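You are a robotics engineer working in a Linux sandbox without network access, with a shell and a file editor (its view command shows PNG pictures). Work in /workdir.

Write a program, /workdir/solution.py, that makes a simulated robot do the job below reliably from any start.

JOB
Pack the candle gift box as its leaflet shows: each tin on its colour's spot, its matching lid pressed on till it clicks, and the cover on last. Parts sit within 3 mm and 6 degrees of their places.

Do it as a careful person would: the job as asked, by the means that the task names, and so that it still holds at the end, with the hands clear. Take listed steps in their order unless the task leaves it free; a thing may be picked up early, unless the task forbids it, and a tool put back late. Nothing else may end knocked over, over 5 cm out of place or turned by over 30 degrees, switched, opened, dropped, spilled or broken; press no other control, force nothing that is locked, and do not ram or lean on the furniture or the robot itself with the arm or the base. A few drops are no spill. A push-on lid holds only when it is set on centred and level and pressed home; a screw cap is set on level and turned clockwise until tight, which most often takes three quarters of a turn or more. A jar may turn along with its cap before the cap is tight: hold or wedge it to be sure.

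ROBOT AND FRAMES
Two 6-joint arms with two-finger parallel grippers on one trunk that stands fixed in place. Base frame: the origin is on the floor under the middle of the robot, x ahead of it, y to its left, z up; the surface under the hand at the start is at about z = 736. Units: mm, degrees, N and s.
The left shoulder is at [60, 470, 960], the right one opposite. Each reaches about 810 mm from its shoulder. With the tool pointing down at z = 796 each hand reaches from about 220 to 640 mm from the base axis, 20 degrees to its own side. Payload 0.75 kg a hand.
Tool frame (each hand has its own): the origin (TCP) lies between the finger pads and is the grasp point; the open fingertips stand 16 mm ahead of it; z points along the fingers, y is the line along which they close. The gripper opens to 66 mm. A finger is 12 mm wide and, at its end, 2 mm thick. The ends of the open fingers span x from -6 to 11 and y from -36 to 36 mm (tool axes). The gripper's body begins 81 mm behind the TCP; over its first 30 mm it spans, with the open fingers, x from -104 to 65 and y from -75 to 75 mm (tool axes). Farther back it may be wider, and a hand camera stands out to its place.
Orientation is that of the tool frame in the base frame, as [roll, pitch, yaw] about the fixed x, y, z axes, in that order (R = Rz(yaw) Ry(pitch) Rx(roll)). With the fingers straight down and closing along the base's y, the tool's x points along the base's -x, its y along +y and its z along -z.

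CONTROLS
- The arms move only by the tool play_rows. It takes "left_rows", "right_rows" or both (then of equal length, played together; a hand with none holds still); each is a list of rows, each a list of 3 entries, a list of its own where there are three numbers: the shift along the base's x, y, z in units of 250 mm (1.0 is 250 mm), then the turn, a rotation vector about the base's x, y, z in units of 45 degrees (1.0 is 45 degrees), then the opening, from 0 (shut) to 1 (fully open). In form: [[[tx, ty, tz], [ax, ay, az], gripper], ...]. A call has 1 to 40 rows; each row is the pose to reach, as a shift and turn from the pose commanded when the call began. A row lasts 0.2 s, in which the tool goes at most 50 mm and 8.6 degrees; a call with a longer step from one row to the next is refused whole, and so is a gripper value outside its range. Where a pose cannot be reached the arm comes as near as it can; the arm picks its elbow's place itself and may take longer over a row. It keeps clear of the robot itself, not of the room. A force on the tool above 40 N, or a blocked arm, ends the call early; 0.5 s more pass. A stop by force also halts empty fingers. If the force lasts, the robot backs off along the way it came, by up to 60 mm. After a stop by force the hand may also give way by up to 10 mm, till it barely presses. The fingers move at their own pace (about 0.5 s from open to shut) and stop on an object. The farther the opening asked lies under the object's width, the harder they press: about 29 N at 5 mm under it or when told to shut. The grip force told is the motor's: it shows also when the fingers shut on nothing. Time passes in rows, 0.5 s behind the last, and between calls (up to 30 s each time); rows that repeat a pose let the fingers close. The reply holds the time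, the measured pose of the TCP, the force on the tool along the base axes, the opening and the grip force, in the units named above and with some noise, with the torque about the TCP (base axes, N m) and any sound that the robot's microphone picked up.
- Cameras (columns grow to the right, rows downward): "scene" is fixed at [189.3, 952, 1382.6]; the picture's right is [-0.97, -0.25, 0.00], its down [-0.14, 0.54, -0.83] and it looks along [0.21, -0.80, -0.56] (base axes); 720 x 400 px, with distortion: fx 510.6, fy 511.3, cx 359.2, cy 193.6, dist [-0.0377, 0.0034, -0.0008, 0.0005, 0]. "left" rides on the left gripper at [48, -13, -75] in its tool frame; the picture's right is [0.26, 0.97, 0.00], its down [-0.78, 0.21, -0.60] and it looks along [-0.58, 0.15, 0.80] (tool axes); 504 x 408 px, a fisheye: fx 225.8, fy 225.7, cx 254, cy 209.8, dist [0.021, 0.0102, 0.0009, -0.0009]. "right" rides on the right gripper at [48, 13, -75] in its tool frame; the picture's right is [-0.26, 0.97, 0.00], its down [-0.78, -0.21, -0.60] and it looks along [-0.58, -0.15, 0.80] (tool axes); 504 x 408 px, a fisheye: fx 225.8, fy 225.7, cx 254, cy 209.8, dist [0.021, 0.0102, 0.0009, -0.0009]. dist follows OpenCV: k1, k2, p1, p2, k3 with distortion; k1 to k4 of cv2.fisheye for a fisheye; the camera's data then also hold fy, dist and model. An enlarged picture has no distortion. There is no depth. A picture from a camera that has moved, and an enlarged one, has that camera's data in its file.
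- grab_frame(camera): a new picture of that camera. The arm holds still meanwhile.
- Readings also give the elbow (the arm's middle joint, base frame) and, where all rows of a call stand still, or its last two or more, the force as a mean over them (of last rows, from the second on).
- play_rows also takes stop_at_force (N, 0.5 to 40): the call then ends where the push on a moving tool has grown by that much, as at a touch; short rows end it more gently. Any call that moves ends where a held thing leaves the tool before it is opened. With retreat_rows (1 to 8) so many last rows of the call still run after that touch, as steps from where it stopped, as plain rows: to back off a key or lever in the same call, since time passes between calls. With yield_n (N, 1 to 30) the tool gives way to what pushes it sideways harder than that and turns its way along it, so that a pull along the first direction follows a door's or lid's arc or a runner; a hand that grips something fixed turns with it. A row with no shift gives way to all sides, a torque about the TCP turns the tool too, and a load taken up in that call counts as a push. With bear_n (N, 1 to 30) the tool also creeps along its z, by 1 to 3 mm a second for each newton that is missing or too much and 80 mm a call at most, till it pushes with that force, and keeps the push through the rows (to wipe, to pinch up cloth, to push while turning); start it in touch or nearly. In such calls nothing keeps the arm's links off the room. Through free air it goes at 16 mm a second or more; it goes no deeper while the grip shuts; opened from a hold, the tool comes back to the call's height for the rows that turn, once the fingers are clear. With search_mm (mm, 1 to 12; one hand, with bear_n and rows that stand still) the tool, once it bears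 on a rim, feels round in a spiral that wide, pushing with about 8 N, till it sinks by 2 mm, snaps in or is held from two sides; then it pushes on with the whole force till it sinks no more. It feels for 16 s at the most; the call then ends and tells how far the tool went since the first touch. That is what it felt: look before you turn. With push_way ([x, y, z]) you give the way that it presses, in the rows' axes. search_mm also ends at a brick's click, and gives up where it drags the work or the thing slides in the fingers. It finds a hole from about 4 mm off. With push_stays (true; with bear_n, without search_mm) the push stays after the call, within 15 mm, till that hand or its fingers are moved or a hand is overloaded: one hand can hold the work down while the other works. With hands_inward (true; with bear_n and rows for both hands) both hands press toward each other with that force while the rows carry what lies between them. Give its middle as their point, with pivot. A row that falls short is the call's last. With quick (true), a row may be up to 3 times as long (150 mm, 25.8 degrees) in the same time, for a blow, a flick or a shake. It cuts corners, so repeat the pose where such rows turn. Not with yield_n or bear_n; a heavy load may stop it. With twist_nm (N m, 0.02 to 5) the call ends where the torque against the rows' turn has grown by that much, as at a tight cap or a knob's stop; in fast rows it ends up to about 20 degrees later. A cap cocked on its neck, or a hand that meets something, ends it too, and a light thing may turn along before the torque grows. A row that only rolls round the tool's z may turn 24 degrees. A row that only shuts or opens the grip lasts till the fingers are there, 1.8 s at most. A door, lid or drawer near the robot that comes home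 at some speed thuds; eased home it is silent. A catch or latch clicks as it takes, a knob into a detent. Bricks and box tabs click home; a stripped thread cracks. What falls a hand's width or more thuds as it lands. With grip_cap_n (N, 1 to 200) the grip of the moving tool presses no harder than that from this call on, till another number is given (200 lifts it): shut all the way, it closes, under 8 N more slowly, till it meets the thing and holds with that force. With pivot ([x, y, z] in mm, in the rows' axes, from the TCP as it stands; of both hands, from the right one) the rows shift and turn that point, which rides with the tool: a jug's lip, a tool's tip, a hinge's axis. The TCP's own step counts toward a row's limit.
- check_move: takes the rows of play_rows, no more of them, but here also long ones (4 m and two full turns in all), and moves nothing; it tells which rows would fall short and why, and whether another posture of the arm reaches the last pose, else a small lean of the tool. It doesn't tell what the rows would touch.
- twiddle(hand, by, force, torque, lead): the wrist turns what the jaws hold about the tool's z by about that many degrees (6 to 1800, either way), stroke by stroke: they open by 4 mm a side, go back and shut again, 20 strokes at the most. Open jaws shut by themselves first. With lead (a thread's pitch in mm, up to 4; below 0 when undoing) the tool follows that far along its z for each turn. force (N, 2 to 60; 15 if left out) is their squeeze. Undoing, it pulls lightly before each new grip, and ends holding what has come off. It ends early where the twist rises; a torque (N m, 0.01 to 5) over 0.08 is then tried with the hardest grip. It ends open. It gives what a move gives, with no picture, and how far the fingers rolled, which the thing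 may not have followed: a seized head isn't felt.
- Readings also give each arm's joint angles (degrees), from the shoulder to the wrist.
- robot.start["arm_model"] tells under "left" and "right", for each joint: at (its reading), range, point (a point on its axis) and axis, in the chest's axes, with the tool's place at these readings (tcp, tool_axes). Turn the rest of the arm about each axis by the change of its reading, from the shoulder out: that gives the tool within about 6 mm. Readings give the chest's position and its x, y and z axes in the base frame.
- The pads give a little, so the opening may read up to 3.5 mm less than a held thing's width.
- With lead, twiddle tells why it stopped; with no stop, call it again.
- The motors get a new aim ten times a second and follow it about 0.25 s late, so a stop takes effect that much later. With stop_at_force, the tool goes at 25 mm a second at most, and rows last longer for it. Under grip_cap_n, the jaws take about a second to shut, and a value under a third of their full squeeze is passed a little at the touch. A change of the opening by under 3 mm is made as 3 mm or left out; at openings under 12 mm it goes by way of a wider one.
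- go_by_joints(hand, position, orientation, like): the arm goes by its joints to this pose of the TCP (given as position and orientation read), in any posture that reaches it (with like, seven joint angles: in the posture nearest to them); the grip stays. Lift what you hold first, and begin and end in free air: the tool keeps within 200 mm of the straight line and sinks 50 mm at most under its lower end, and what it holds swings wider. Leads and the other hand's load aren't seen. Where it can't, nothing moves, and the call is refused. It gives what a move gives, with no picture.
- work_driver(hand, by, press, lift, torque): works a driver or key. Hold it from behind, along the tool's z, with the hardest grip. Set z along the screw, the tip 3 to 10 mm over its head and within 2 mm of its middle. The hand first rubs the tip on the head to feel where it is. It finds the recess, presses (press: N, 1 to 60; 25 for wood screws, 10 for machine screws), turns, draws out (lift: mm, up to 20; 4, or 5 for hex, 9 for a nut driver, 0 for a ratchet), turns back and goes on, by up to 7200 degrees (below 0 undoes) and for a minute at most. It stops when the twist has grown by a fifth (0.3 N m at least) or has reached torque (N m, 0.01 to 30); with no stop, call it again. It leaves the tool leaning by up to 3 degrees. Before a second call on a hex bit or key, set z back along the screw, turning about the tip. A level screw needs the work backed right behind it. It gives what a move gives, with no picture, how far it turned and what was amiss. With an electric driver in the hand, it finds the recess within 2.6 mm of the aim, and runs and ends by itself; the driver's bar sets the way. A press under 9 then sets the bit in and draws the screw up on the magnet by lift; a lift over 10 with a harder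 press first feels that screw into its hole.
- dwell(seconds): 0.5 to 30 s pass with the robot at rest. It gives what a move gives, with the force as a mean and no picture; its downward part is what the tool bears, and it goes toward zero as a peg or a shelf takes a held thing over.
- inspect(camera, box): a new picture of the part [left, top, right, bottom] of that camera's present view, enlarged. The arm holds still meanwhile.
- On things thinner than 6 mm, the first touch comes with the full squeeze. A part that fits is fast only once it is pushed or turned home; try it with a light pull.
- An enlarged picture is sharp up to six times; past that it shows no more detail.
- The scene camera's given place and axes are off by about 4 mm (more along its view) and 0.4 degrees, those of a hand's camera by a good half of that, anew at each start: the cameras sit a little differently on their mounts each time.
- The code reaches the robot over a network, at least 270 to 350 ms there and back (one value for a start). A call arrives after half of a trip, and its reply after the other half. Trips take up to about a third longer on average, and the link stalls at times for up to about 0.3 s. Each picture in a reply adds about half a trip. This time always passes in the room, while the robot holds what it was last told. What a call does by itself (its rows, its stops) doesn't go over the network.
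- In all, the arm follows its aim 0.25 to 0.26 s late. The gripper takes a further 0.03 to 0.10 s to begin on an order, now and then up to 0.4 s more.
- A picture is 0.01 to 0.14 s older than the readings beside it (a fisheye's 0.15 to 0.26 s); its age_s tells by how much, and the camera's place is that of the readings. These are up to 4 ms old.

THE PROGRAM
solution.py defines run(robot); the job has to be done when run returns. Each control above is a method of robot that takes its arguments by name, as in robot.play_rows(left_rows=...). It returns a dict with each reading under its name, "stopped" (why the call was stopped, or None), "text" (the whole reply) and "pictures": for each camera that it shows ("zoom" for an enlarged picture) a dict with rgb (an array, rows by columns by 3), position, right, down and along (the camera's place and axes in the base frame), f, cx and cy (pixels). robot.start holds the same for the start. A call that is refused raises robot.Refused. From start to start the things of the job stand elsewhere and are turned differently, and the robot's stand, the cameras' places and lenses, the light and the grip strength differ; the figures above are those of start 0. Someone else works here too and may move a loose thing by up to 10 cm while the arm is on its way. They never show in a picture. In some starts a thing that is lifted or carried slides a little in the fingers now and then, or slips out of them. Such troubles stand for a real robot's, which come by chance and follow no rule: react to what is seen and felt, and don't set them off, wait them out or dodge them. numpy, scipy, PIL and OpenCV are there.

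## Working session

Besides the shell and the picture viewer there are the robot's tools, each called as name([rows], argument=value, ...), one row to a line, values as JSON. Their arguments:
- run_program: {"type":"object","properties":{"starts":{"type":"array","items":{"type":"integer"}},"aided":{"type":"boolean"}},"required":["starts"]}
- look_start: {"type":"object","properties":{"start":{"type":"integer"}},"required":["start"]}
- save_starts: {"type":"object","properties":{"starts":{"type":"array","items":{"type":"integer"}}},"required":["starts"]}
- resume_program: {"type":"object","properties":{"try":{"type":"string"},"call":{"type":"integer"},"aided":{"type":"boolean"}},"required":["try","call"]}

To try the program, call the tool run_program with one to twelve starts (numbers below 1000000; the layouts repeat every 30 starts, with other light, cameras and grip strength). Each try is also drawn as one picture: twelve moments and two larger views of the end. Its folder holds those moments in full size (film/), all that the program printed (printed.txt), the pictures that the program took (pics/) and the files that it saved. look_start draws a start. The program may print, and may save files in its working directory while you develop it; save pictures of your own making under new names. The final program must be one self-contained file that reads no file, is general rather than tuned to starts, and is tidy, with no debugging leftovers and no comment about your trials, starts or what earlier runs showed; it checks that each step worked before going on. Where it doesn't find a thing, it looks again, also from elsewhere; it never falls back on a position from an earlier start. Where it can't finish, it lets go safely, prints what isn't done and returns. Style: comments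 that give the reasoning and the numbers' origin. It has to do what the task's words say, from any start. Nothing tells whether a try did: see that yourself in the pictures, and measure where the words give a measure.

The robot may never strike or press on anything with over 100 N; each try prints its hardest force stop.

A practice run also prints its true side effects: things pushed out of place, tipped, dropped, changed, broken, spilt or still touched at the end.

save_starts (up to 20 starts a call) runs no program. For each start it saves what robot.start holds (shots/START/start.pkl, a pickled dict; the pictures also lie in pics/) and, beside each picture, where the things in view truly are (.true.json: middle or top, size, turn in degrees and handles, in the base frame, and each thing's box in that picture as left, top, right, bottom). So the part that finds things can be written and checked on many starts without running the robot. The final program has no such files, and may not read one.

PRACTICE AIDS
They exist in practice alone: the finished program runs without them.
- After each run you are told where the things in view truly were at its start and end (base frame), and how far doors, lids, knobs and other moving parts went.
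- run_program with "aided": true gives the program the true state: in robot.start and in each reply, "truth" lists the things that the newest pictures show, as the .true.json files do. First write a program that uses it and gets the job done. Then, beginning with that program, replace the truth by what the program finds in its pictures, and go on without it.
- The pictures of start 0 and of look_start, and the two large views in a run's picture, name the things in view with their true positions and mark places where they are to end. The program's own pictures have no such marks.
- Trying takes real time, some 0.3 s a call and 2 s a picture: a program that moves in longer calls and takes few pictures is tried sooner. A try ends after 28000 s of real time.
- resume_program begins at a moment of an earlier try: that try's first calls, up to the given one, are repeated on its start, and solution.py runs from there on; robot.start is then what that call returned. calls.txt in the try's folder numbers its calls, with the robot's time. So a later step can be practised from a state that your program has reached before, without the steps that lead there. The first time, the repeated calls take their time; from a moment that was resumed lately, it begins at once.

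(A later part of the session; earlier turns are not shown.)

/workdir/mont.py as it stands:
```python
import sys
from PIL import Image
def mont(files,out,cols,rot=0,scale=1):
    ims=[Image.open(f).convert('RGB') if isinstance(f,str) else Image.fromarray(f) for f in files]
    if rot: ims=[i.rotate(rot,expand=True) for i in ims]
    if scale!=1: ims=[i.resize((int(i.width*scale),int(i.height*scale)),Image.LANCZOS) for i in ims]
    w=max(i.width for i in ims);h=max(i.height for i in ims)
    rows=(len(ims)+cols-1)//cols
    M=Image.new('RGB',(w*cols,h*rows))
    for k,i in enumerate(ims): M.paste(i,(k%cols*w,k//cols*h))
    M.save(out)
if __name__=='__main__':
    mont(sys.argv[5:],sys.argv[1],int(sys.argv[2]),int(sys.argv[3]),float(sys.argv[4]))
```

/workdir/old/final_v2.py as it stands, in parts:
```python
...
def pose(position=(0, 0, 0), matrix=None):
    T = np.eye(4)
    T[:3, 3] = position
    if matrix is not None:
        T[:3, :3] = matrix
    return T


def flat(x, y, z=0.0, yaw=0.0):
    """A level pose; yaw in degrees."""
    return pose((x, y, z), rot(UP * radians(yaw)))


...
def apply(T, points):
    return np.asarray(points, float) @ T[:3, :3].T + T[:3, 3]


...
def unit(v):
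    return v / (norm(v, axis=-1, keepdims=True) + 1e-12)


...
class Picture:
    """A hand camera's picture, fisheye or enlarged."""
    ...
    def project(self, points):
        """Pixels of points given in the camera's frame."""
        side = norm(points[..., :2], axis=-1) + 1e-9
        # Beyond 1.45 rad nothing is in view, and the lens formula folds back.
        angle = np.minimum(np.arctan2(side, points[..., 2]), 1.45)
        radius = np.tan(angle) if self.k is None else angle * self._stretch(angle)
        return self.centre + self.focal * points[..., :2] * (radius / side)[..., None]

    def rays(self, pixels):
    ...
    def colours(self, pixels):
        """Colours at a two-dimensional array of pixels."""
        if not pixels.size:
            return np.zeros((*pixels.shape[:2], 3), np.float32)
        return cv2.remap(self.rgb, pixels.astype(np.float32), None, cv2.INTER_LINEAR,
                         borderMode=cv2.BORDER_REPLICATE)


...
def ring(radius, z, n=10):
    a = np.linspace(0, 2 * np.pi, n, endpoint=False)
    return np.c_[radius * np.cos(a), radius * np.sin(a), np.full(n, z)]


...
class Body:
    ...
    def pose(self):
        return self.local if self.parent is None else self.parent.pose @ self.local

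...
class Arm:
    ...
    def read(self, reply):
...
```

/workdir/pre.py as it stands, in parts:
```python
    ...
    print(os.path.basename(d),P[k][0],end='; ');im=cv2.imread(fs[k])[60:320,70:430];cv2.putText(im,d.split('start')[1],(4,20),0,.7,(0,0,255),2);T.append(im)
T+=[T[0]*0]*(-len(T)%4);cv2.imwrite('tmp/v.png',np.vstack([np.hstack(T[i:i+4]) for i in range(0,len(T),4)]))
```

```bash
cd /workdir && cat src/40_world.py; cat src/30_things.py
```

```text
# ---------------------------------------------------------------- the estimate

def spread(x, y, z, rx, ry, rz):
    """Standard deviations of a pose, in mm and degrees."""
    return np.r_[x, y, z, radians([rx, ry, rz])]


class Body:
    """A rigid thing whose pose, in its parent's frame, is being estimated."""

    def __init__(self, name, solids, parent, local):
        self.name, self.parent, self.local = name, parent, local
        self.known = True
        self.worth = 40             # edge points
        self.play = np.zeros(6)     # how it may shift on its parent, unnoticed
        self.astray = False         # not where it was last seen, and not yet found again
        self.upset = False          # moved by chance, so that it may lie any way
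        self.shape(solids)

    def shape(self, solids):
        self.solids = solids
        if solids:
            self.corners = np.vstack([s.corners for s in solids])
            self.low, self.high = self.corners.min(0), self.corners.max(0)
            self.middle = (self.low + self.high) / 2
            self.bounds = block(*zip(self.low, self.high), "blind")

    @property
    def pose(self):
        return self.local if self.parent is None else self.parent.pose @ self.local

    def lineage(self):
        return [self] + (self.parent.lineage() if self.parent else [])

    def sensitivity(self, points, pulls):
        """How far points move along pulls (both in base axes) for each unknown."""
        T = self.pose
        return np.c_[pulls @ T[:3, :3], np.cross(points - T[:3, 3], pulls) @ T[:3, :3]]

    def correct(self, change):
        self.local = self.local @ pose(change[:3], rot(change[3:]))


PROFILE_STEP = 0.8                                  # px
PROFILE = (np.arange(10) - 4.5) * PROFILE_STEP      # across an edge
WINDOW = np.exp(-0.5 * (PROFILE / 2.4) ** 2)
WINDOW /= WINDOW.sum()
BLUR = np.exp(-0.5 * ((PROFILE[:, None] - PROFILE) / 0.85) ** 2)
BLUR /= BLUR.sum(1, keepdims=True)
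# Brightness and two colour differences. Colour weighs more: shadows keep it.
FEATURES = np.array([[1 / 3, 1 / 3, 1 / 3], [1.1, -1.1, 0], [0.55, 0.55, -1.1]], np.float32).T
# What the model of an arm leaves unexplained in any one picture: the residuals of its fit.
SLOP = spread(0.35, 0.35, 0.35, 0.07, 0.07, 0.07)


def share_found(found, pulls):
    """The share of a body's edge points that were found.

    A long thing that has moved lengthwise still has its long edges in place, so the
    share may be little more than that of the edges across its worst direction.
    """
    ways, few = unit(pulls[:, :2]), 3 * np.eye(2)
    worst = eigvalsh(ways[found].T @ ways[found] + found.mean() * few, ways.T @ ways + few)[0]
    return min(found.mean(), 1.35 * worst)


class World:
    """One Kalman filter over the arms' errors and the poses of all things."""

    def __init__(self):
        self.cov = np.zeros((0, 0))
        self.nodes = []
        self.shifted = 0.0      # the sum of all corrections
        self.slop = SLOP
        self.table = self.add("table", [], None, flat(0, 0, TABLE_Z), spread(0, 0, 9, 0, 0, 0))

    def enrol(self, node, deviations):
        n = len(self.cov)
        self.cov = np.pad(self.cov, (0, len(deviations)))
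        node.index = np.arange(n, len(self.cov))
        self.loosen(node, deviations)
        self.nodes.append(node)
        return node

    def add(self, name, solids, parent, local, deviations):
        return self.enrol(Body(name, solids, parent, local), deviations)

    def loosen(self, node, deviations):
        self.cov[node.index, node.index] += np.square(deviations)

    def put(self, body, parent, deviations, local=None):
        """Start a body's estimate afresh, under a new parent."""
        body.local = inv(parent.pose) @ body.pose if local is None else local
        body.parent, body.known, body.astray, body.play = parent, True, False, deviations
        self.cov[body.index, :] = self.cov[:, body.index] = 0
        self.loosen(body, deviations)

    def snapshot(self):
        return self.cov.copy(), self.shifted, [dict(vars(node)) for node in self.nodes]

    def restore(self, snapshot):
        cov, self.shifted, states = snapshot
        self.cov = cov.copy()
        for node, fields in zip(self.nodes, states):
            vars(node).update(fields)

    def bodies(self):
        return [n for n in self.nodes if n.solids and all(each.known for each in n.lineage())]

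    def cast(self, eye, rays, bodies=None):
        """Distance and paint of what each ray meets first."""
        depth = (self.table.local[2, 3] - eye[2]) / np.minimum(rays[:, 2], -1e-3)
        paint = np.tile(np.array(PAINT["table"], float), (len(rays), 1))
        for body in self.bodies() if bodies is None else bodies:
            T = body.pose
            origin, ways = apply(inv(T), eye), rays @ T[:3, :3]
            near = np.flatnonzero(body.bounds.hit(origin, ways)[0] < depth)
            if not len(near):
                continue
            ways = ways[near]
            for solid in body.solids:
                t, normal = solid.hit(origin, ways)
                first = t < depth[near]
                met = near[first]
                depth[met], paint[met] = t[first], solid.paint
                # Upright faces are about 0.65 times as bright as level ones.
                paint[met, :3] *= (0.65 + 0.35 * np.maximum(normal[first] @ T[2, :3], 0))[:, None]
        return depth, paint

    def foretell(self, picture, camera):
        """The edge points that should show, each with the colours across it."""
        eye, to_camera = camera[:3, 3], inv(camera)
        bodies = self.bodies()
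        points, ways, owner = [], [], []
        for i, body in enumerate(bodies):
            T = body.pose
            origin = apply(inv(T), eye)
            for solid in body.solids:
                p, w = solid.edges(origin)
                points.append(apply(T, p))
                ways.append(w @ T[:3, :3].T)
                owner.append(np.full(len(p), i))
        points, ways, owner = np.vstack(points), np.vstack(ways), np.concatenate(owner)
        pixels = picture.project(apply(to_camera, points))
        keep = np.flatnonzero(picture.shows(pixels))
        distance = norm(points[keep] - eye, axis=1)
        keep = keep[self.cast(eye, unit(points[keep] - eye))[0] > distance - 0.4]
        along = picture.project(apply(to_camera, points[keep] + 0.1 * ways[keep])) - pixels[keep]
        across = unit(along)[:, ::-1] * (1, -1)
        # One point for each 4 px square and direction is all that a picture can tell apart.
        sector = np.arctan2(across[:, 1], across[:, 0]) % np.pi // (np.pi / 3)
        cell = np.c_[pixels[keep] // 4, sector] @ (1, 1000, 1000000)
        order = np.random.default_rng(0).permutation(len(keep))
        once = order[np.unique(cell[order], return_index=True)[1]]
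        keep, across = keep[once], across[once]
        line = pixels[keep, None] + across[:, None] * PROFILE[:, None]
        paint = self.cast(eye, picture.rays(line).reshape(-1, 3) @ camera[:3, :3].T)[1]
        paint = paint.reshape(len(keep), len(PROFILE), 4)
        trust = paint[..., 3].min(1)
        gain = np.c_[trust, np.ones((len(keep), 2))][:, None]
        look = paint[..., :3] @ FEATURES
        look /= (look[..., 0] @ WINDOW + 15)[:, None, None]
        half = len(PROFILE) // 2
        good = (trust > 0) & (norm(((look[:, half] - look[:, half - 1]) * gain[:, 0]), axis=1) > 0.2)
        keep = keep[good]
        return dict(number=keep, points=points[keep], pixels=pixels[keep], across=across[good],
                    look=BLUR @ look[good], gain=gain[good],
                    owners={b: owner[keep] == i for i, b in enumerate(bodies)
                            if (owner[keep] == i).any()})

    @staticmethod
    def match(picture, edges, reach):
        """For each edge point, its four best matches within reach: offsets (px), scores."""
        steps, width = int(reach / PROFILE_STEP) + 1, len(PROFILE)
        places = (np.arange(2 * steps + width) - steps - (width - 1) / 2) * PROFILE_STEP
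        across = edges["across"][:, None]
        line = edges["pixels"][:, None] + across * places[:, None]
        along = across[..., ::-1] * (1, -1)
        seen = sum(picture.colours(line + along * s) for s in (-1, 0, 1)) / 3 @ FEATURES
        band = np.zeros((2 * steps + 1, len(places)), np.float32)
        for i in range(len(band)):
            band[i, i:i + width] = WINDOW
        mean = band @ seen
        level = mean[..., 0] + 15
        power = (np.maximum(band @ seen ** 2 - mean ** 2, 0) * edges["gain"] ** 2).sum(2) / level ** 2
        tint = WINDOW @ edges["look"]
        shape = (edges["look"] - tint[:, None]) * edges["gain"]
        size = np.sqrt((shape ** 2).sum(2) @ WINDOW)[:, None]
        kernel = (shape * edges["gain"] * WINDOW[:, None]).astype(np.float32)
        product = sum(seen[:, i:i + len(band)] @ kernel[:, i, :, None] for i in range(width))[..., 0]
        likeness = np.maximum(product, 0) / level / size / np.sqrt(power + (0.22 * size) ** 2)
        off_colour = norm(mean[..., 1:] / level[..., None] - tint[:, None, 1:], axis=2)
        allowed = 0.16 + 0.3 * norm(tint[:, 1:], axis=1, keepdims=True)
        score = likeness ** 4 * np.exp(-0.5 * (off_colour / allowed) ** 2)
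        score *= picture.shows(line[:, width // 2:width // 2 + len(band)])
        # The edge lies where the plain correlation peaks; a parabola gives the fraction.
        a, b, c = product[:, :-2], product[:, 1:-1], product[:, 2:]
        score = score[:, 1:-1] * ((b > a) & (b >= c))
        offset = np.arange(1 - steps, steps) + np.clip(
            0.5 * (c - a) / np.maximum(2 * b - a - c, 1e-9), -0.5, 0.5)
        best = np.argsort(-score, 1)[:, :4]
        return (np.take_along_axis(offset, best, 1) * PROFILE_STEP,
                np.take_along_axis(score, best, 1))

    def jacobian(self, picture, lens, edges):
        """Pixels that each edge point moves across its edge, for each unknown."""
        camera, points = lens.pose, edges["points"]
        local = apply(inv(camera), points)
        pulls = np.stack([((picture.project(local + 0.01 * e) - edges["pixels"])
                           * edges["across"]).sum(1) / 0.01 for e in np.eye(3)], 1)
        pulls = edges["pulls"] = pulls @ camera[:3, :3].T
        J = np.zeros((len(points), len(self.cov)))
        for body, own in edges["owners"].items():
            for node in body.lineage():
                J[np.ix_(own, node.index)] += node.sensitivity(points[own], pulls[own])
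        for node in lens.lineage():
            J[:, node.index] -= node.sensitivity(points, pulls)
        return J

    def shift(self, change):
        self.shifted = self.shifted + change
        for node in self.nodes:
            node.correct(change[node.index])

    def linearise(self, picture, slop, root, widest):
        """A picture's edges, their matches, and how the whitened unknowns move them."""
        arm = picture.arm
        for each, q in picture.postures.items():
            each.q = q
        arm.tool.local = twisted(np.eye(4), slop * self.slop)
        edges = self.foretell(picture, arm.lens.pose)
        J = self.jacobian(picture, arm.lens, edges)
        edges["J"] = np.c_[J @ root, J[:, arm.tool.index] * self.slop]
        # An edge may miss by 0.8 px, and by the 0.4 mm that the models may be wrong.
        edges["slack"] = 0.8 + 0.4 * picture.focal[0] / norm(edges["points"] - arm.lens.pose[:3, 3], axis=1)
        edges["widths"] = np.clip(1.2 * norm(edges["J"], axis=1), 1.0, widest)
        edges["offsets"], edges["scores"] = self.match(picture, edges, 2 * edges["widths"].max(initial=1) + 2)
        # Points of one body share their errors, so a body counts for so many at most.
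        edges["share"] = np.ones(len(J))
        for body, own in edges["owners"].items():
            edges["share"][own] = min(1.0, body.worth / own.sum())
        return edges

    def observe(self, pictures, rounds=(14, 4, 2, 2), start=None):
        """Fit the estimate to pictures, matching edges within so many px in each round.

        start is how far the unknowns already are from the mean that goes with the
        covariance. Gives (points foretold, share found) for each body in the last picture.
        """
        values, vectors = np.linalg.eigh(self.cov)
        root = (vectors * np.sqrt(np.maximum(values, 0)))[:, values > 1e-11]
        n = root.shape[1]
        state = np.zeros(n + 6 * len(pictures))
        if start is not None:
            state[:n] = np.linalg.pinv(root) @ start
        for widest in rounds:
            views = [self.linearise(picture, slop, root, widest)
                     for picture, slop in zip(pictures, state[n:].reshape(-1, 6))]
            J = np.c_[np.vstack([v["J"][:, :n] for v in views]), block_diag(*(v["J"][:, n:] for v in views))]
            offsets, scores, widths, share, slack = (np.concatenate([v[key] for v in views])
                                                     for key in ("offsets", "scores", "widths", "share", "slack"))
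            step, information = np.zeros_like(state), np.eye(len(state))
            # Matches are weighed by their nearness, ever more narrowly.
            while (widths > 0.4).any():
                miss = offsets - (J @ step)[:, None]
                vote = scores * np.exp(-0.5 * (miss / np.maximum(widths, 0.6 * slack)[:, None]) ** 2)
                total = vote.sum(1) + 1e-12
                weight = share * total / (total + 0.25) / np.maximum(0.42 * slack, 0.6 * widths) ** 2
                information = np.eye(len(state)) + J.T @ (J * weight[:, None])
                step = np.linalg.solve(information,
                                       J.T @ (weight * (vote * offsets).sum(1) / total) - state)
                widths = widths * 0.8
            state += step
            self.shift(root @ step[:n])
            if (np.abs(J @ step) < 2.5).all():
                break
        pictures[-1].arm.tool.local = twisted(np.eye(4), state[-6:] * self.slop)
        self.cov = root @ inv(information)[:n, :n] @ root.T
        miss = offsets - (J @ step)[:, None]
        found = ((np.abs(miss) < slack[:, None]) & (scores > 0.2)).any(1)[-len(views[-1]["J"]):]
        self.last = (views[-1], offsets[-len(found):], scores[-len(found):], miss[-len(found):], found)  # DEV
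        return {b: (int(own.sum()), share_found(found[own], views[-1]["pulls"][own]))
                for b, own in views[-1]["owners"].items()}
# ---------------------------------------------------------------- the kit
# Sizes were measured by fitting these models to close pictures of the parts.
# Each thing's frame lies in the middle of its foot, x along its length, z up.

TABLE_Z = 738.0  # the given 736 mm, give or take the stand; refined by the cameras

# The box: x points to the matchbox pocket. Its walls are 3 mm thick.
BOX_HALF, BOX_RIM, BOX_FLOOR = (105.8, 62.2), 32.6, 3.2
WELL_X, WELL_Y, POCKET_X = (-103.0, 75.9), 59.3, (78.9, 103.0)
WELL_MIDDLE, PITCH, SPOT_RADIUS = -13.5, 60.5, 16.8
# The colours in the leaflet's order, and where their spots are printed.
COLOURS = ("orange", "blue", "green", "yellow", "pink", "purple")
SPOTS = {colour: (WELL_MIDDLE + PITCH * (1 - i % 3), PITCH * (i // 3 - 0.5))
         for i, colour in enumerate(COLOURS)}
CROSSINGS = (WELL_MIDDLE + PITCH / 2, WELL_MIDDLE - PITCH / 2)

LONG_HALF, SHORT_HALF, DIVIDER_HEIGHT = 88.5, 58.4, 27.9
RACK_SLOTS, RACK_FLOOR = (36.0, 0.0, -36.0), 5.0
TIN_RADIUS, TIN_SHOULDER, TIN_TOP, NECK_RADIUS, LABEL = 26.0, 31.0, 41.6, 24.0, (4.2, 26.2)
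LID_RADIUS, LID_HEIGHT, LID_SEAT = 26.3, 13.9, 29.7
MATCHBOX_HALF, MATCHBOX_HEIGHT = (54.9, 9.8), 42.0
COVER_HALF, COVER_TOP, BOW_TOP, COVER_SEAT = (110.6, 67.0), 34.8, 57.0, 15.2
SHEET_HALF, SHEET_LENGTH, SHEET_LEAN = 210.0, 306.0, radians(29.7)


def both(half):
    return -half, half


def box_solids():
    (x, y), walls = BOX_HALF, (0, BOX_RIM)
    solids = [block(both(x), (s * WELL_Y, s * y), walls, "teal") for s in (-1, 1)]
    solids += [block(xs, both(WELL_Y), walls, "teal")
               for xs in ((-x, WELL_X[0]), (WELL_X[1], POCKET_X[0]), (POCKET_X[1], x))]
    solids += [block(WELL_X, both(WELL_Y), (0, BOX_FLOOR), "cream"),
               block(POCKET_X, both(WELL_Y), (0, BOX_FLOOR), "teal")]
    solids += [Drum(SPOT_RADIUS, (2, BOX_FLOOR + 0.02), c, SPOTS[c]) for c in COLOURS]
    # Pairs of ribs, 3.8 mm apart and bevelled at the top, guide the dividers' ends.
    for s in (-1, 1):
        rib = [(s * 1.9, BOX_FLOOR), (s * 4.9, BOX_FLOOR), (s * 4.9, 30.1), (s * 1.9, 28.5)]
        for wall, inward in zip(WELL_X, (4.1, -4.1)):
            solids.append(Hull([(wall + d, u, z) for d in (0, inward) for u, z in rib], "teal"))
        for at, side in itertools.product(CROSSINGS, (-1, 1)):
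            solids.append(Hull([(at + u, side * (WELL_Y - d), z)
                                for d in (0, 4.1) for u, z in rib], "teal"))
    return solids


def shade_solid(x, y, half_x, half_y):
    """The dark round a packed part, where no edge of the box shows any more."""
    solid = block((x - half_x, x + half_x), (y - half_y, y + half_y), (0, 22), "shade")
    solid.points, solid.ways = solid.points[:0], solid.ways[:0]
    return solid


def divider_solids(half, notches, web):
    """A 3 mm card; at each notch only the web's heights are left."""
    ends = [-half] + [at + d for at in notches for d in both(2.0)] + [half]
    solids = [block(ends[i:i + 2], both(1.4), (0, DIVIDER_HEIGHT), "card")
              for i in range(0, len(ends), 2)]
    return solids + [block((at - 2, at + 2), both(1.4), web, "card") for at in notches]


def rack_solids():
    grooves = [block(both(half + 3), (y - 2.8, y + 2.8), (11, 12.22), "groove")
               for half, y in zip((LONG_HALF, SHORT_HALF, SHORT_HALF), RACK_SLOTS)]
    return [block(both(100), both(48), (0, 12.2), "wood")] + grooves


def tin_solids(colour):
    """Body, neck, label and wax."""
    return [Drum(TIN_RADIUS - 0.05, (0, TIN_SHOULDER), "metal"),
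            Drum(NECK_RADIUS, (TIN_SHOULDER, TIN_TOP - 0.5), "metal"),
            Drum(TIN_RADIUS, LABEL, colour),
            Drum(21.8, (TIN_TOP - 0.1, TIN_TOP), colour)]


def lid_solids(colour, z=0.0):
    return [Drum(LID_RADIUS, (z, z + LID_HEIGHT), colour)]


def matchbox_solids():
    xs, ys, top = both(MATCHBOX_HALF[0]), both(MATCHBOX_HALF[1]), MATCHBOX_HEIGHT
    strikers = [block(xs, ys, zs, "brown") for zs in ((0, 0.05), (top - 0.05, top))]
    return [block(xs, ys, (0.05, top - 0.05), "paper")] + strikers


def cover_solids():
    """Shell, two ribbons, and the bow, whose folds are not modelled."""
    (x, y), ribbon = COVER_HALF, both(9.2)
    return [block(both(x), both(y), (0, COVER_TOP), "teal"),
            block(both(x + 0.1), ribbon, (0, COVER_TOP + 0.1), "gold"),
            block(ribbon, both(y + 0.1), (0, COVER_TOP + 0.1), "gold"),
            block(both(31), both(10.5), (COVER_TOP, BOW_TOP + 1), "blind")]


def on_sheet(x, up, proud=0.0):
    """A point of the leaflet, which leans back from its foot."""
    s, c = np.sin(SHEET_LEAN), np.cos(SHEET_LEAN)
    return x, up * s - proud * c, up * c + proud * s


def leaflet_solids():
    """The sheet and its boldest drawing, the shut box from above."""
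    def patch(xs, ups, proud, paint):
        return Hull([on_sheet(*p) for p in itertools.product(xs, ups, (-2, proud))], paint)
    return [patch(both(SHEET_HALF), (0, SHEET_LENGTH), 0, "sheet"),
            patch((45, 157.5), (17, 84.5), 0.05, "teal"),
            patch((45, 157.5), (46.1, 55.5), 0.1, "gold"),
            patch((96.6, 106), (17, 84.5), 0.1, "gold")]


def finger_solids(side):
    """A finger, y counted outward from its pad: the exact tip, and the rest roughly."""
    tip = [(x, y, 15.7) for x in (-0.3, 9.6) for y in (0, 1.8)]
    tip += [(18, 0, -25), (18.1, 18.3, -25), (-14.1, 3.6, -25), (-14.1, 18.3, -25)]
    rest = [(x, y, z) for z, xs, ys in ((-14, (-13, 16.5), (-0.3, 14)), (-40, (-36, 27), (-0.5, 23)),
                                        (-54, (-36, 27), (-1, 23)), (-82, (-26, 20), (-1, 24)))
            for x in xs for y in ys]
    mirror = np.array([1, side, 1])
    knuckle = list(itertools.product((-10, 24), (15, 35), (-60, -38)))
    return [Hull(tip * mirror, "finger"), Hull(rest * mirror, "blind"), Hull(knuckle * mirror, "blind")]


# The gripper's rail, its motor, and the bracket that stands out at its back (tool axes).
PALM = (((-26, 22), (-76, 76), (-108, -81)), ((-30, 25), (-28, 28), (-215, -108)),
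        ((-106, -30), (-24, 24), (-160, -100)))

# Ranges of hue (degrees), saturation and value by which a paint is searched for.
HUES = {
    "orange": (10, 36, 0.5, 1, 0.4, 1), "yellow": (39, 64, 0.42, 1, 0.4, 1),
    "green": (100, 152, 0.28, 1, 0.25, 1), "blue": (200, 234, 0.48, 1, 0.25, 1),
    "purple": (250, 293, 0.28, 1, 0.2, 1), "pink": (297, 356, 0.15, 0.65, 0.45, 1),
    "teal": (150, 206, 0.22, 1, 0.08, 0.6), "gold": (36, 64, 0.35, 1, 0.35, 1),
    "wood": (16, 43, 0.33, 0.8, 0.25, 1), "brown": (-14, 22, 0.24, 0.62, 0.25, 0.85),
    "white": (0, 360, 0, 0.26, 0.5, 1), "card": (22, 48, 0.25, 0.62, 0.25, 1),
}


def grid(xs, ys, z):
    return np.array([(x, y, z) for x in xs for y in ys], float)


def ring(radius, z, n=10):
    a = np.linspace(0, 2 * np.pi, n, endpoint=False)
    return np.c_[radius * np.cos(a), radius * np.sin(a), np.full(n, z)]


def outline(x, y, z):
    return np.vstack([grid(np.linspace(-x, x, 7)[1:-1], both(y), z),
                      grid(both(x), np.linspace(-y, y, 5)[1:-1], z)])


def probes(body):
    """How a thing is recognised: groups of (paint, 1 if there or -1 if not, points)."""
    kind, colour = body.kind, body.colour
    if colour:
        top, radius = body.high[2], body.solids[-1].radius
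        return [(colour, 1, ring(radius - 5, top)), (colour, 1, ring(9, top, 5)),
                (colour, -1, ring(radius + 5, top, 14))]
    if kind == "box":
        spots = [(c, 1, ring(9, top, 4) + (*SPOTS[c], 0)) for c, top in body.tops.items()]
        return 2 * [("teal", 1, outline(104, 61, BOX_RIM - 6))] + spots
    if kind == "cover":
        return [("teal", 1, grid((-100, -60, -20, 20, 60, 100), (-58, -22, 22, 58), COVER_TOP)),
                ("gold", 1, grid((-100, -75, -50, 50, 75, 100), both(4), COVER_TOP)),
                ("gold", 1, grid(both(4), (-58, -40, -25, 25, 40, 58), COVER_TOP))]
    if kind == "rack":
        return [("wood", 1, outline(94, 42, 12)), ("wood", -1, outline(107, 55, 12)),
                ("wood", 1, grid((-60, 0, 60), both(18), 12))]
    if kind == "matchbox":
        return [("brown", 1, grid(np.linspace(-49, 49, 7), both(4), MATCHBOX_HEIGHT))] * 2 + [
            ("brown", -1, outline(61, 16, MATCHBOX_HEIGHT))]
    return [("teal", 1, np.array([on_sheet(x, u) for x in (53, 86, 116, 150) for u in (27, 74)])),
            ("gold", 1, np.array([on_sheet(x, 51) for x in (55, 78, 124, 148)]
                                 + [on_sheet(101, u) for u in (27, 74)])),
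            ("white", 1, np.array([on_sheet(x, u) for x in (19, 35, 168, 184) for u in (27, 74)]))]
```

```bash
cd /workdir && grep -n "class Picture" -A48 src/10_geom.py; cat exp_fall.py; cat rp.py | head -60
```

```text
71:class Picture:
72-    """A hand camera's picture, fisheye or enlarged."""
73-
74-    def __init__(self, arm, data):
75-        self.arm = arm
76-        self.postures = {}      # the joint angles of both arms at the time
77-        self.rgb = np.asarray(data["rgb"], np.float32)
78-        self.focal = np.array([data["f"], data.get("fy", data["f"])], float)
79-        self.centre = np.array([data["cx"], data["cy"]], float)
80-        self.k = data["dist"] if data.get("model") == "fisheye" else None
81-        axes = np.c_[data["right"], data["down"], data["along"]]
82-        self.read = pose(data["position"], squared_up(axes))
83-
84-    def _stretch(self, angle):
85-        a, k = angle * angle, self.k
86-        return 1 + a * (k[0] + a * (k[1] + a * (k[2] + a * k[3])))
87-
88-    def project(self, points):
89-        """Pixels of points given in the camera's frame."""
90-        side = norm(points[..., :2], axis=-1) + 1e-9
91-        # Beyond 1.45 rad nothing is in view, and the lens formula folds back.
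92-        angle = np.minimum(np.arctan2(side, points[..., 2]), 1.45)
93-        radius = np.tan(angle) if self.k is None else angle * self._stretch(angle)
94-        return self.centre + self.focal * points[..., :2] * (radius / side)[..., None]
95-
96-    def rays(self, pixels):
97-        xy = (pixels - self.centre) / self.focal
98-        radius = norm(xy, axis=-1, keepdims=True) + 1e-9
99-        angle = np.arctan(radius)
100-        if self.k is not None:
101-            for _ in range(6):
102-                angle = np.minimum(radius / self._stretch(angle), 1.6)
103-        return np.concatenate([xy * np.sin(angle) / radius, np.cos(angle)], -1)
104-
105-    def shows(self, pixels):
106-        """Whether pixels lie in the frame and in the fisheye's lit circle."""
107-        size = np.array(self.rgb.shape[1::-1])
108-        inside = ((pixels > 2) & (pixels < size - 3)).all(-1)
109-        if self.k is not None:
110-            inside &= norm(pixels - size / 2, axis=-1) < size[0] / 2 - 10
111-        return inside
112-
113-    def colours(self, pixels):
114-        """Colours at a two-dimensional array of pixels."""
115-        if not pixels.size:
116-            return np.zeros((*pixels.shape[:2], 3), np.float32)
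117-        return cv2.remap(self.rgb, pixels.astype(np.float32), None, cv2.INTER_LINEAR,
118-                         borderMode=cv2.BORDER_REPLICATE)
119-
STAGED={}
def bring(J,b,move,_bring=Job.bring):
    """practice only: let things go on their way to the box"""
    rg=STAGED.setdefault('rg',np.random.default_rng(int(J.robot.start['left_position'][0]*10)));pick=STAGED.setdefault('c',COLOURS[rg.integers(6)])
    STAGED.get(b,[]).append((len(LOG),round(tilt_of(b.pose)),DEV['truth'].get(b.name,{}).get('tilt')))
    if b.name not in('matchbox','cover',pick+' tin') or b in STAGED or not move.arm or move.seat.parent is J.scene.table: return _bring(J,b,move)
    STAGED[b]=[];J.take(b,move);arm=move.arm;arm.go(raised(arm.pose,25),step=10);J.make_way(arm,J.scene.box.pose[:3,3])
    goal=raised(J.planner.stance(arm,b,b.local,move.seat.pose,move.grip.width+7,(1,.5,.1))[1],52)
    way=arm.line(raised(arm.pose,35),goal,30);k=int(len(way)*rg.uniform(.25,.8))
    for i in range(50):
        T=way[k] if b.kind=='cover' else raised(way[k],12)@pose(matrix=rot((radians(rg.choice([-1,1])*rg.uniform(25,40)),0,0)))
        if arm.reaches(T,5): break
    J.travel(arm,T);J.unseat(b);arm.held=None;arm.grip(66,grip_cap_n=200);arm.back_off(35);raise Trouble('staged')
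Job.bring=bring
def finish(J,f=Job.finish):
    f(J);print({b.name:v for b,v in STAGED.items() if b not in('rg','c')})
Job.finish=finish
"""rp.py RUN...: replay the run's own solution.py, saving the state of all bodies at each look to RUN/states.pkl"""
import sys,pickle,multiprocessing as mp
import lib
def one(run):
    G={'__name__':'sol'};exec(open(f'runs/{run}/solution.py').read(),G);L=lib.load(run);R=lib.Replay(L);ST={};d=G['Scene'].digest
    def digest(S,pic,search=True):
        r=d(S,pic,search);ST[R.i]=dict(hand=pic.arm.hand,camera=pic.camera,tool=pic.arm.tool.pose,gap=pic.arm.gap,table=S.table.local,things={b.name:(b.kind,b.parent.name,b.pose,S.report.get(b)) for b in S.things if b.known});return r
    G['Scene'].digest=digest;G['print']=lambda *a:None
    try: G['_run'](G['Logged'](R))
    except Exception as e: print('diverged',run,repr(e))
    pickle.dump(ST,open(f'runs/{run}/states.pkl','wb'));return len(ST)
if __name__=='__main__':
    with mp.Pool(2) as P: print(P.map(one,sys.argv[1:]))
```

```bash
cd /workdir && cat src/70_plan.py
```

```text
# ---------------------------------------------------------------- planning

PAD = np.array([4.6, 0.0, 12.5])    # the middle of the fingertips' pads (tool axes)
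VIEW_HEIGHT = 130.0                 # over the table; twice that of the tallest part
# Distances and leans at which a spot shows just short of the fingertips, clear of them.
GLANCES = ((20, 0), (70, 15), (130, 30), (210, 40))
# The same for a hand that watches the other from outside of its sweep.
WATCHES = ((250, 40), (250, 30), (250, 20), (310, 40), (310, 28), (370, 40), (450, 42), (540, 44), (640, 46))
# The wrist leans back to reach far, and forward to keep off the robot's stand.
LEANS = (0, 10, 20, 27, 34, 40, 45, 50, 54, 57, 60, -15, -27)
WIDEST_ROLL = 150                   # degrees either way; keeps the last joint off its stop at 175
LET_GO = 7.0                        # mm that the fingers open beyond a thing's width
UPRIGHT = 30                        # degrees of tilt up to which a thing is still taken from above
# Costs of moves. With an upright hand in the open a move costs about 2, with a lean of 45 degrees 10.
STEADY, EASY, FAIR, HARD = 7, 10, 16, 20
# Margins of room and of reach (mm) let a plan survive small changes; the scantier ones cost extra.
# Only a thing that is already in the hand may use up the last of them.
MARGINS, NO_MARGIN = [(-1, 10), (-2.5, 5), (-2.5, 1)], [(-3.7, 0)]
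# On the next tables, things up to 115 mm tall stand from about 105 mm beside the kit.
ELBOW_ROOM, NEIGHBOURS_HEIGHT = 87.0, 132.0
# The upper front corner of the plate that the arms stand on, and the size of their feet, as
# check_move tells them, plus 20 mm for the difference between a hand's true and read place.
STAND, FOOT_RADIUS = np.array([190.0, 630.0, 855.0]), 125.0


class Grip(NamedTuple):
    point: tuple            # of the thing, between the pads
    width: float            # of the thing there
    gap: float              # of the fingers while they come down on it
    force: float = 200      # N; 200 is the full squeeze
    turn: tuple = (0, 0, 0)     # of the hand, from closing along the thing's y (degrees)
    rise: float = 0.05      # mm higher for each degree of lean, as a corner of the tip dips
    leans: tuple = LEANS

    def held(self, lean):
        """Where the thing sits in the tool frame when taken with this lean."""
        axes = rot(radians(self.turn)) @ tool_axes(0, lean)
        return pose(PAD) @ inv(pose(self.point + UP * self.rise * abs(lean), axes))


# Each is taken so high that the fingertips stay above the box's rim when it is in:
# a tin by its neck, the cover by the knot of its bow. The hollow matchbox gets a light grip.
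GRIPS = {
    "divider": [Grip((-x, 0, 21.5), 3.0, 24) for x in (0, 20, 37)],
    "tin": [Grip((0, 0, 37.2), 2 * NECK_RADIUS, FULL_GAP)],
    "lid": [Grip((0, 0, 8.0), 2 * LID_RADIUS, FULL_GAP)],
    "candle": [Grip((0, 0, LID_SEAT + 8.0), 2 * LID_RADIUS, 60)],
    "matchbox": [Grip((-x, 0, 36.0), 2 * MATCHBOX_HALF[1], 38, 12) for x in (0, 20)],
    "cover": [Grip((0, 0, 42.0), 20.0, 42)],
}
WALL_GRIPS = [Grip((0, y, BOX_RIM - 6), 3.0, 20) for y in both(WELL_Y + 1.5)]


def side_grip(point, width, force=200, roll=0, leans=range(-180, 180, 5)):
    return Grip(point, width, min(width + 20, FULL_GAP), force, (roll, 0, 0), 0, leans)


# A thing that has fallen over is taken from any side. A tin may also be taken by its
# ends, so far off its axis that the fingertips stay above the box's rim.
SIDE_GRIPS = {
    "tin": [side_grip((0, 0, 22), 2 * TIN_RADIUS), side_grip((0, 0, 37.2), 2 * NECK_RADIUS)]
    + [side_grip((0, -12 * s, TIN_TOP / 2), TIN_TOP, 12, 90 * s, [0]) for s in both(1)],
    "lid": [side_grip((0, 0, LID_HEIGHT / 2), 2 * LID_RADIUS)],
    "matchbox": [side_grip((0, 0, 21), 2 * MATCHBOX_HALF[1], 12)]
    + [side_grip((0, 0, 21), MATCHBOX_HEIGHT, 12, roll) for roll in both(90)],
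}


class Seat(NamedTuple):
    """Where a thing is to go."""
    parent: Body
    local: np.ndarray
    mouth: float = 0.0      # the height over the seat at which the thing begins to enter
    within: float = 3.0     # how well it must be lined up there
    proud: float = 2.5      # how far above the seat it may be found and still be in
    play: np.ndarray = FIXED
    middle: tuple = None    # where in the box it is to be centred, if nothing guides it there

    @property
    def pose(self):
        return self.parent.pose @ self.local

    def error(self, body, T):
        """How far a pose is off: sideways, in height (mm) and in turn (degrees)."""
        E = inv(self.pose) @ T
        shift = apply(T, body.middle) - apply(self.pose, body.middle)
        return norm(shift[:2]), shift[2], np.hypot(tilt_of(E), 0 if body.colour else wrap(yaw_of(E), 180))

    def takes(self, body, T):
        side, height, turn = self.error(body, T)
        return side < 6 and abs(height) < self.proud + 1 and turn < 7


class Move(NamedTuple):
    """One handling of a thing; without a seat, just a way to hold it."""
    cost: float = np.inf
    arm: Arm = None
    grip: Grip = None
    held: np.ndarray = None
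    seat: Seat = None


def skin(corners, step):
    """Points on the edges of a convex solid and on the lines across it."""
    corners = np.asarray(corners, float)
    points = np.vstack([np.linspace(a, b, int(2 * norm(b - a) / step) + 2)
                        for a, b in itertools.combinations(corners, 2)])
    return np.vstack([corners, points[np.unique(points // step, axis=0, return_index=True)[1]]])


CAMERA_BODY = ((22, 68), (-36, 36), (-115, -66))
HAND_SKIN = np.vstack([skin(list(itertools.product(*part)), 16) for part in (*PALM, CAMERA_BODY)])
FINGER_SKIN = np.vstack([skin(solid.corners, step) for solid, step in zip(finger_solids(1), (4, 10))])


def hand_points(gap):
    """Points on the hand, and the room that each needs: more, the farther from the tips."""
    finger = FINGER_SKIN + (0, gap / 2, 0)
    points = np.vstack([HAND_SKIN, finger, finger * (1, -1, 1)])
    return points, 0.1 * (16 - points[:, 2])


def resting(T):
    """The nearest orientation in which one of a thing's axes is plumb."""
    axis = T[:3, np.abs(T[2, :3]).argmax()]
    turn = np.cross(axis * np.sign(axis[2]), UP)
    return rot(unit(turn) * np.arcsin(norm(turn))) @ T[:3, :3]


def laid(body, spot, axes):
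    """The seat of a thing that lies on a spot of the table with these axes."""
    T = pose(matrix=axes) @ pose(-body.middle)
    return spot._replace(local=pose((*spot.local[:2, 3], -apply(T, body.corners)[:, 2].min())) @ T)


class Planner:
    """Chooses tool poses that an arm reaches and that touch nothing."""

    def __init__(self, scene):
        self.scene = scene
        self.frame = np.eye(4)      # of the row of tables: x along the foot of their leaflets, y to the wall
        self.ends = both(np.inf)    # of this table's share of that row
        self.ground = []            # points that are sure to be on the table

    def mark_ends(self, frame):
        """Whatever lies beyond the things found so far is taken for the neighbours'."""
        kit = np.vstack([apply(inv(frame) @ b.pose, b.corners) for b in self.scene.things if b.known])[:, 0]
        self.frame, self.ends = frame, (kit.min() - ELBOW_ROOM, kit.max() + ELBOW_ROOM)

    def map_table(self):
        """The table's edges are not known, but it must reach at least between the parts."""
        scene = self.scene
        x, y, _ = sum(b.pose[:3, 0] for b in (scene.box, scene.cover, scene.rack, scene.leaflet))
        self.mark_ends(flat(*scene.leaflet.pose[:3, 3], degrees(np.arctan2(y, x))))
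        hull = ConvexHull([b.pose[:2, 3] for b in scene.things if b is not scene.leaflet])
        cells = grid(*(np.arange(a, b, 10) for a, b in zip(hull.min_bound - 7, hull.max_bound + 7)), 1)
        self.ground = cells[(cells @ hull.equations.T).max(1) < 8, :2]

    def intrusion(self, points):
        """How deep points lie round the robot's stand, its arms' feet or the neighbours' things."""
        x, y, z = points[:, 0], np.abs(points[:, 1]), points[:, 2]
        shoulder, (along, _, up) = self.scene.arms["left"].shoulder, apply(inv(self.frame), points).T
        stand = (STAND - np.c_[x, y, z]).min(1)
        foot = np.minimum(FOOT_RADIUS - np.hypot(x - shoulder[0], y - shoulder[1]), shoulder[2] - z)
        beside = np.minimum(np.maximum(self.ends[0] - along, along - self.ends[1]), NEIGHBOURS_HEIGHT - up)
        return max(0, stand.max(), foot.max(), beside.max())

    def room(self, points, needs, ignore=()):
        """The least room that these points have to spare from the table and the things."""
        needs = needs + np.zeros(len(points))
        least = (points[:, 2] - self.scene.table.local[2, 3] - needs).min()
        for body in self.scene.things:
            if body.known and body not in ignore:
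                local = apply(inv(body.pose), points)
                near = body.bounds.distance(local) - needs < least
                if near.any():
                    least = min(least, *((s.distance(local[near]) - needs[near]).min() for s in body.solids))
        return least

    def pinches_only(self, body, held, tool, gap):
        """Whether the fingertips have nothing between them but this thing."""
        points = np.vstack([grid((0, 9), np.arange(-gap / 2, gap / 2), z) for z in (15, 8)])
        beside = np.min([solid.distance(apply(inv(held), points)) for solid in body.solids], 0) > 0
        return self.room(apply(tool, points[beside]), 0, [body]) > -0.8

    def stance(self, arm, body, held, place, gap, margins=MARGINS):
        """The best (cost, tool pose) for a thing, held so, to be at a place."""
        points, needs = hand_points(gap)
        upper = points[:, 2] < 0
        # A round thing may be held from any side; the first is where the fingers close level.
        turns = degrees(np.arctan2(place[2, 1], place[2, 0] + 1e-6)) + np.arange(0, 360, 15)
        # Closing fingers swivel the cover on the table, so at a pinch they may come at it askew.
        skews = (0, -14, 14) if body.kind == "cover" and np.allclose(place, body.pose) else [0]
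        options = []
        for turn, skew in itertools.product(turns if body.colour else (0, 180), skews):
            tool = place @ flat(0, 0, 0, turn + skew) @ inv(held)
            lean = 180 - tilt_of(tool)
            if lean < 66 and arm.stretch(tool) < REACH[1] and abs(arm.swivels(tool)[1]) < WIDEST_ROLL:
                # An upright hand that faces away from its shoulder is steadiest, a stretched arm least.
                cost = ((wrap(heading(tool) - arm.bearing(tool[:3, 3])) / 90) ** 2 + (6 * tool[2, 1]) ** 2
                        + (lean / 31) ** 2 + max(0, lean - 34) / 4 + (max(0, arm.stretch(tool) - 550) / 35) ** 2)
                options.append((cost + abs(skew) / 2, tool))
        best = (np.inf, None)
        for cost, tool in sorted(options, key=lambda option: option[0]):
            if cost < best[0] and abs(tool[2, 1]) < 0.55:
                placed = apply(tool, points)
                tips, rest = (self.room(placed[part], needs[part], [body]) for part in (~upper, upper))
                cost += max(0, 2.5 - tips) + max(0, 8 - rest) / 4 + self.intrusion(placed)
                for room, reach in margins:
                    if (cost + 10 - reach < best[0] and min(tips, rest - 2) > room
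                            and self.pinches_only(body, held, tool, gap)
                            and all(arm.reaches(raised(tool, h), reach) for h in (0, 55))):
                        best = (cost + 10 - reach, tool)
        return best

    def holds(self, body, place, grips=None, taking=True):
        """All ways to hold a thing at a place, the best first."""
        found = []
        for grip, lean in ((g, lean) for g in grips or GRIPS[body.kind] for lean in g.leans):
            held, gap = grip.held(lean), grip.gap if taking else grip.width + LET_GO
            if min(solid.distance(apply(inv(held), HAND_SKIN)).min() for solid in body.solids) > 6:
                # A grip off the middle sags, and a camera that leans forward sees little.
                extra = abs(grip.point[0]) / 15 + 3 * (grip.leans is LEANS and lean < 0)
                found += [Move(extra + self.stance(arm, body, held, place, gap)[0], arm, grip, held)
                          for arm in self.scene.arms.values()]
        return sorted((hold for hold in found if hold.cost < np.inf), key=lambda hold: hold.cost)

    def join(self, body, holds, seat):
        """The best move that one of these holds also allows at a seat."""
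        best = Move()
        for hold in holds:
            if hold.cost < best.cost:
                gap = hold.grip.gap if seat.parent is self.scene.table else hold.grip.width + LET_GO
                cost = hold.cost + self.stance(hold.arm, body, hold.held, seat.pose, gap)[0]
                if cost < best.cost:
                    best = hold._replace(cost=cost, seat=seat)
        return best

    def free_seats(self, body, near):
        """Seats on the table with room for a thing and the fingers, those nearest to some arms first."""
        table = self.scene.table
        others = [b for b in self.scene.things if b.known and b is not body and b.parent is table]
        (x, y, _), yaw = body.high, yaw_of(body.pose)
        spine = apply(flat(0, 0, table.local[2, 3], yaw), grid(np.linspace(y - x, x - y, 5), [0], 7))
        points = (np.pad(self.ground, ((0, 0), (0, 1)))[:, None] + spine).reshape(-1, 3)
        room = np.min([(b.solids[0] if b.colour and tilt_of(b.pose) < 5 else b.bounds).distance(
            apply(inv(b.pose), points)) for b in others], 0).reshape(-1, 5).min(1)
        cells = self.ground[room > (y + 10 if body.colour else 1.4 * y + 10)]
        while len(cells):
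            cell = cells[np.max([norm(cells - arm.shoulder[:2], axis=1) for arm in near], 0).argmin()]
            yield Seat(table, flat(*cell, 0, yaw))
            cells = cells[norm(cells - cell, axis=1) > 25]

    def deliver(self, body, seat, stops):
        """The move that takes a thing to its seat, or to a stop from where it can be taken on."""
        holds = self.holds(body, body.pose)
        best = self.join(body, holds, seat)
        # Passing a thing on is a second handling, so it must be well worth it.
        if holds and best.cost > 6:
            onward = self.holds(body, seat.pose, taking=False)
            for tried, stop in enumerate(stops):
                if tried >= (10 if best.cost < HARD else 60):
                    break
                move = self.join(body, holds, stop)
                if move.cost + 2 < best.cost:
                    move = move._replace(cost=move.cost + 2 + self.join(body, onward, stop).cost)
                    best = min(best, move, key=lambda each: each.cost)
        return best

    def righting(self, body, place, moves, limit, spots=None):
        """The first of so many moves that stand a fallen thing up.

        One move swings the hand from leaning one way to leaning the other, which tips the
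        thing by a quarter turn. It may first have to be laid so that this is enough, and
        before that be brought, as it lies, to where the hand has room to lean.
        """
        holds = [hold for hold in self.holds(body, place, SIDE_GRIPS[body.kind]) if hold.cost < limit]
        near = [arm for arm in self.scene.arms.values() if holds and arm is holds[0].arm]
        rests = {1: [np.eye(3)], 2: [rot((0, a, 0)) for a in both(np.pi / 2)], 3: [resting(place)]}[moves]
        for spot in holds and (spots or itertools.islice(self.free_seats(body, near), 0, 60, 3)):
            for rest, yaw in itertools.product(rests, [0] if moves == 1 and body.colour else range(0, 360, 45)):
                seat = laid(body, spot, rot(UP * radians(yaw)) @ rest)
                move = self.join(body, holds, seat)
                if move.cost < limit and (moves == 1 or self.righting(body, seat.pose, moves - 1, limit, [spot]).arm):
                    return move
        return Move()

    def clearing(self, body):
        """The move that stands a fallen thing on the table, or is the first step to that."""
        holds = self.holds(body, body.pose) if tilt_of(body.pose) < UPRIGHT else []
        seats = itertools.islice(self.free_seats(body, self.scene.arms.values()), 30)
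        plain = sorted((self.join(body, holds, seat) for seat in seats), key=lambda move: move.cost)
        rightings = (self.righting(body, body.pose, moves, limit)
                     for limit in (FAIR, 2 * HARD) for moves in (1, 2, 3) if body.kind in SIDE_GRIPS)
        return next((move for move in itertools.chain(plain, rightings) if move.arm), Move())

    def viewpoint(self, arm, point, distance, lean, turn=0):
        """A tool pose that faces a point on the table from a distance, or None."""
        yaw = arm.bearing(point) + turn
        height = self.scene.table.local[2, 3] + VIEW_HEIGHT + 0.2 * max(0, distance - 280)
        tool = pose(apply(flat(*point[:2], height, yaw), (-distance, 0, 0)), tool_axes(yaw, lean))
        points, needs = hand_points(FULL_GAP)
        for tool in (raised(tool, lift) for lift in (0, 25, 50, 75)):
            placed = apply(tool, points)
            _, back, up = apply(inv(self.frame), placed).T
            before_leaflets = (back < up * np.tan(SHEET_LEAN) - 20).all()
            if (before_leaflets and abs(arm.swivels(tool)[1]) < WIDEST_ROLL and not self.intrusion(placed - 20 * UP)
                    and arm.reaches(tool, 10) and arm.reaches(raised(tool, 55)) and self.room(placed, needs) > 20):
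                return tool
        return None

    def varied_views(self, arm, spots, count):
        """Views of some spots that differ in every joint, which is what tells the joints' errors apart."""
        tools = []
        for distance, lean in GLANCES + WATCHES:
            if distance < 150 or len(tools) < 4 * count:    # far views only for want of near ones
                views = (self.viewpoint(arm, spot, distance, lean, turn)
                         for spot in spots for turn in range(-60, 61, 15))
                tools += [tool for tool in views if tool is not None]
        angles = np.array([arm.q] + [arm.angles_for(tool) for tool in tools])
        angles /= angles.std(0) + radians(5)
        chosen = [0]
        for _ in range(min(count, len(tools))):
            chosen.append(norm(angles[:, None] - angles[chosen], axis=2).min(1).argmax())
        return sorted((tools[i - 1] for i in chosen[1:]), key=heading)

    def route(self, arm, goal):
        """Poses that lead up, across and down to a goal, no higher than need be."""
        points, needs = hand_points(arm.gap)
        if arm.held:
            load = apply(arm.held.local, skin(arm.held.bounds.corners, 12))
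            points, needs = np.vstack([points, load]), np.r_[needs, np.zeros(len(load))]
        start = arm.pose
        level = min(start[2, 3], goal[2, 3])

        def clear(T):
            placed = apply(T, points)
            return self.room(placed, needs, [arm.held]) > 14 and not self.intrusion(placed)

        for back, lift in sorted(itertools.product((0, 50, 100), range(0, 250, 15)), key=sum):
            ends = [raised(T, max(0, level + lift - T[2, 3])) for T in (start, goal)]
            vias = [ends[0]] + [pose(-back * self.frame[:3, 1]) @ T for T in ends if back] + [ends[1]]
            if all(map(clear, vias)) and all(legs := [arm.across(a, b) for a, b in zip(vias, vias[1:])]):
                vias = sum(legs, ends[:1])
                if all(clear(T) for a, b in zip(vias, vias[1:]) for T in arm.line(a, b, 25)):
                    return [T for T in vias if not (np.allclose(T, start) or np.allclose(T, goal))] + [goal]
        raise Trouble(f"the {arm.hand} arm has no clear way to {goal[:3, 3].round()}")
```

```bash
cd /workdir && cat > lidf.py <<'E'
"""fits a lid (upright assumed) to the colour mask in single pictures of run 050/662621 and rectifies its upper face"""
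import json,glob,pickle,sys,numpy as np,cv2
from PIL import Image
from scipy.optimize import minimize
G={};exec(open('old/final_v2.py').read(),G);globals().update(G)
def load(f):
    d=json.load(open(f[:-3]+'json'));d['rgb']=np.array(Image.open(f).convert('RGB'));p=Picture(None,d);p.camera=p.read;return p
def fit(p):
    h,s,v=cv2.split(cv2.cvtColor(cv2.GaussianBlur(p.rgb,(0,0),.8)/255,cv2.COLOR_RGB2HSV))
    m=np.uint8(((h-305)%360<55)&(s>.2)&(v>.2));n,lab,st,c=cv2.connectedComponentsWithStats(m)
    k=1+st[1:,4].argmax();m=np.uint8(lab==k);cs=max(cv2.findContours(m,cv2.RETR_EXTERNAL,cv2.CHAIN_APPROX_NONE)[0],key=len)[:,0]
    ray=p.rays(c[k][None])[0];R=np.arccos(p.rays(cs.astype(float))@ray).max();x0=apply(p.camera,ray*27/np.sin(R))
    pts=np.vstack([ring(26.3,z,48) for z in(-7,7)])
    def cost(x):
        H=cv2.convexHull(np.float32(p.project(apply(inv(p.camera),pts+x))))
        return np.mean([min(abs(cv2.pointPolygonTest(H,(float(a),float(b)),True)-.5),4) for a,b in cs[::4]])
    r=minimize(cost,x0,method='Nelder-Mead',options=dict(initial_simplex=x0+np.r_[np.zeros((1,3)),4*np.eye(3)]))
    return pose(r.x-(0,0,7)),r.fun
out=[]
for lab,ns in(('closed',[665,667,683,691,693,695,698,700]),('open',[746,750,752,754,769,772,774,836,840,842,866,868,870,941,945,962,964,966,1038,1042,1044,1046,1110,1114,1355])):
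    for n in ns:
        f=glob.glob(f'runs/050_start662621/pics/{n}_*.png')[0];p=load(f);T,e=fit(p)
        if e<1: out.append((lab,n,p.rgb.astype(np.uint8),json.load(open(f[:-3]+'json')),p.camera,T))
pickle.dump(out,open('tmp/lids050.pkl','wb'))
ims=[]
for lab,n,rgb,d,cam,T in out:
    p=Picture(None,dict(d,rgb=rgb));e=apply(inv(T),cam[:3,3]);a=degrees(np.arctan2(e[1],e[0]))
    s=np.linspace(-30,30,180);P=np.stack([*np.meshgrid(s,s,indexing='ij'),np.full((180,180),13.9)],-1)
    im=np.uint8(p.colours(p.project(apply(inv(cam)@T@flat(0,0,0,a),P)))).copy()
    cv2.putText(im,f'{n} {degrees(np.arcsin(unit(e)[2])):.0f}d {norm(e):.0f}',(2,14),0,.45,(255,255,0));ims.append(im)
from mont import mont;mont(ims,'tmp/v.png',8)
E
python lidf.py
```

```text
(no output)
```

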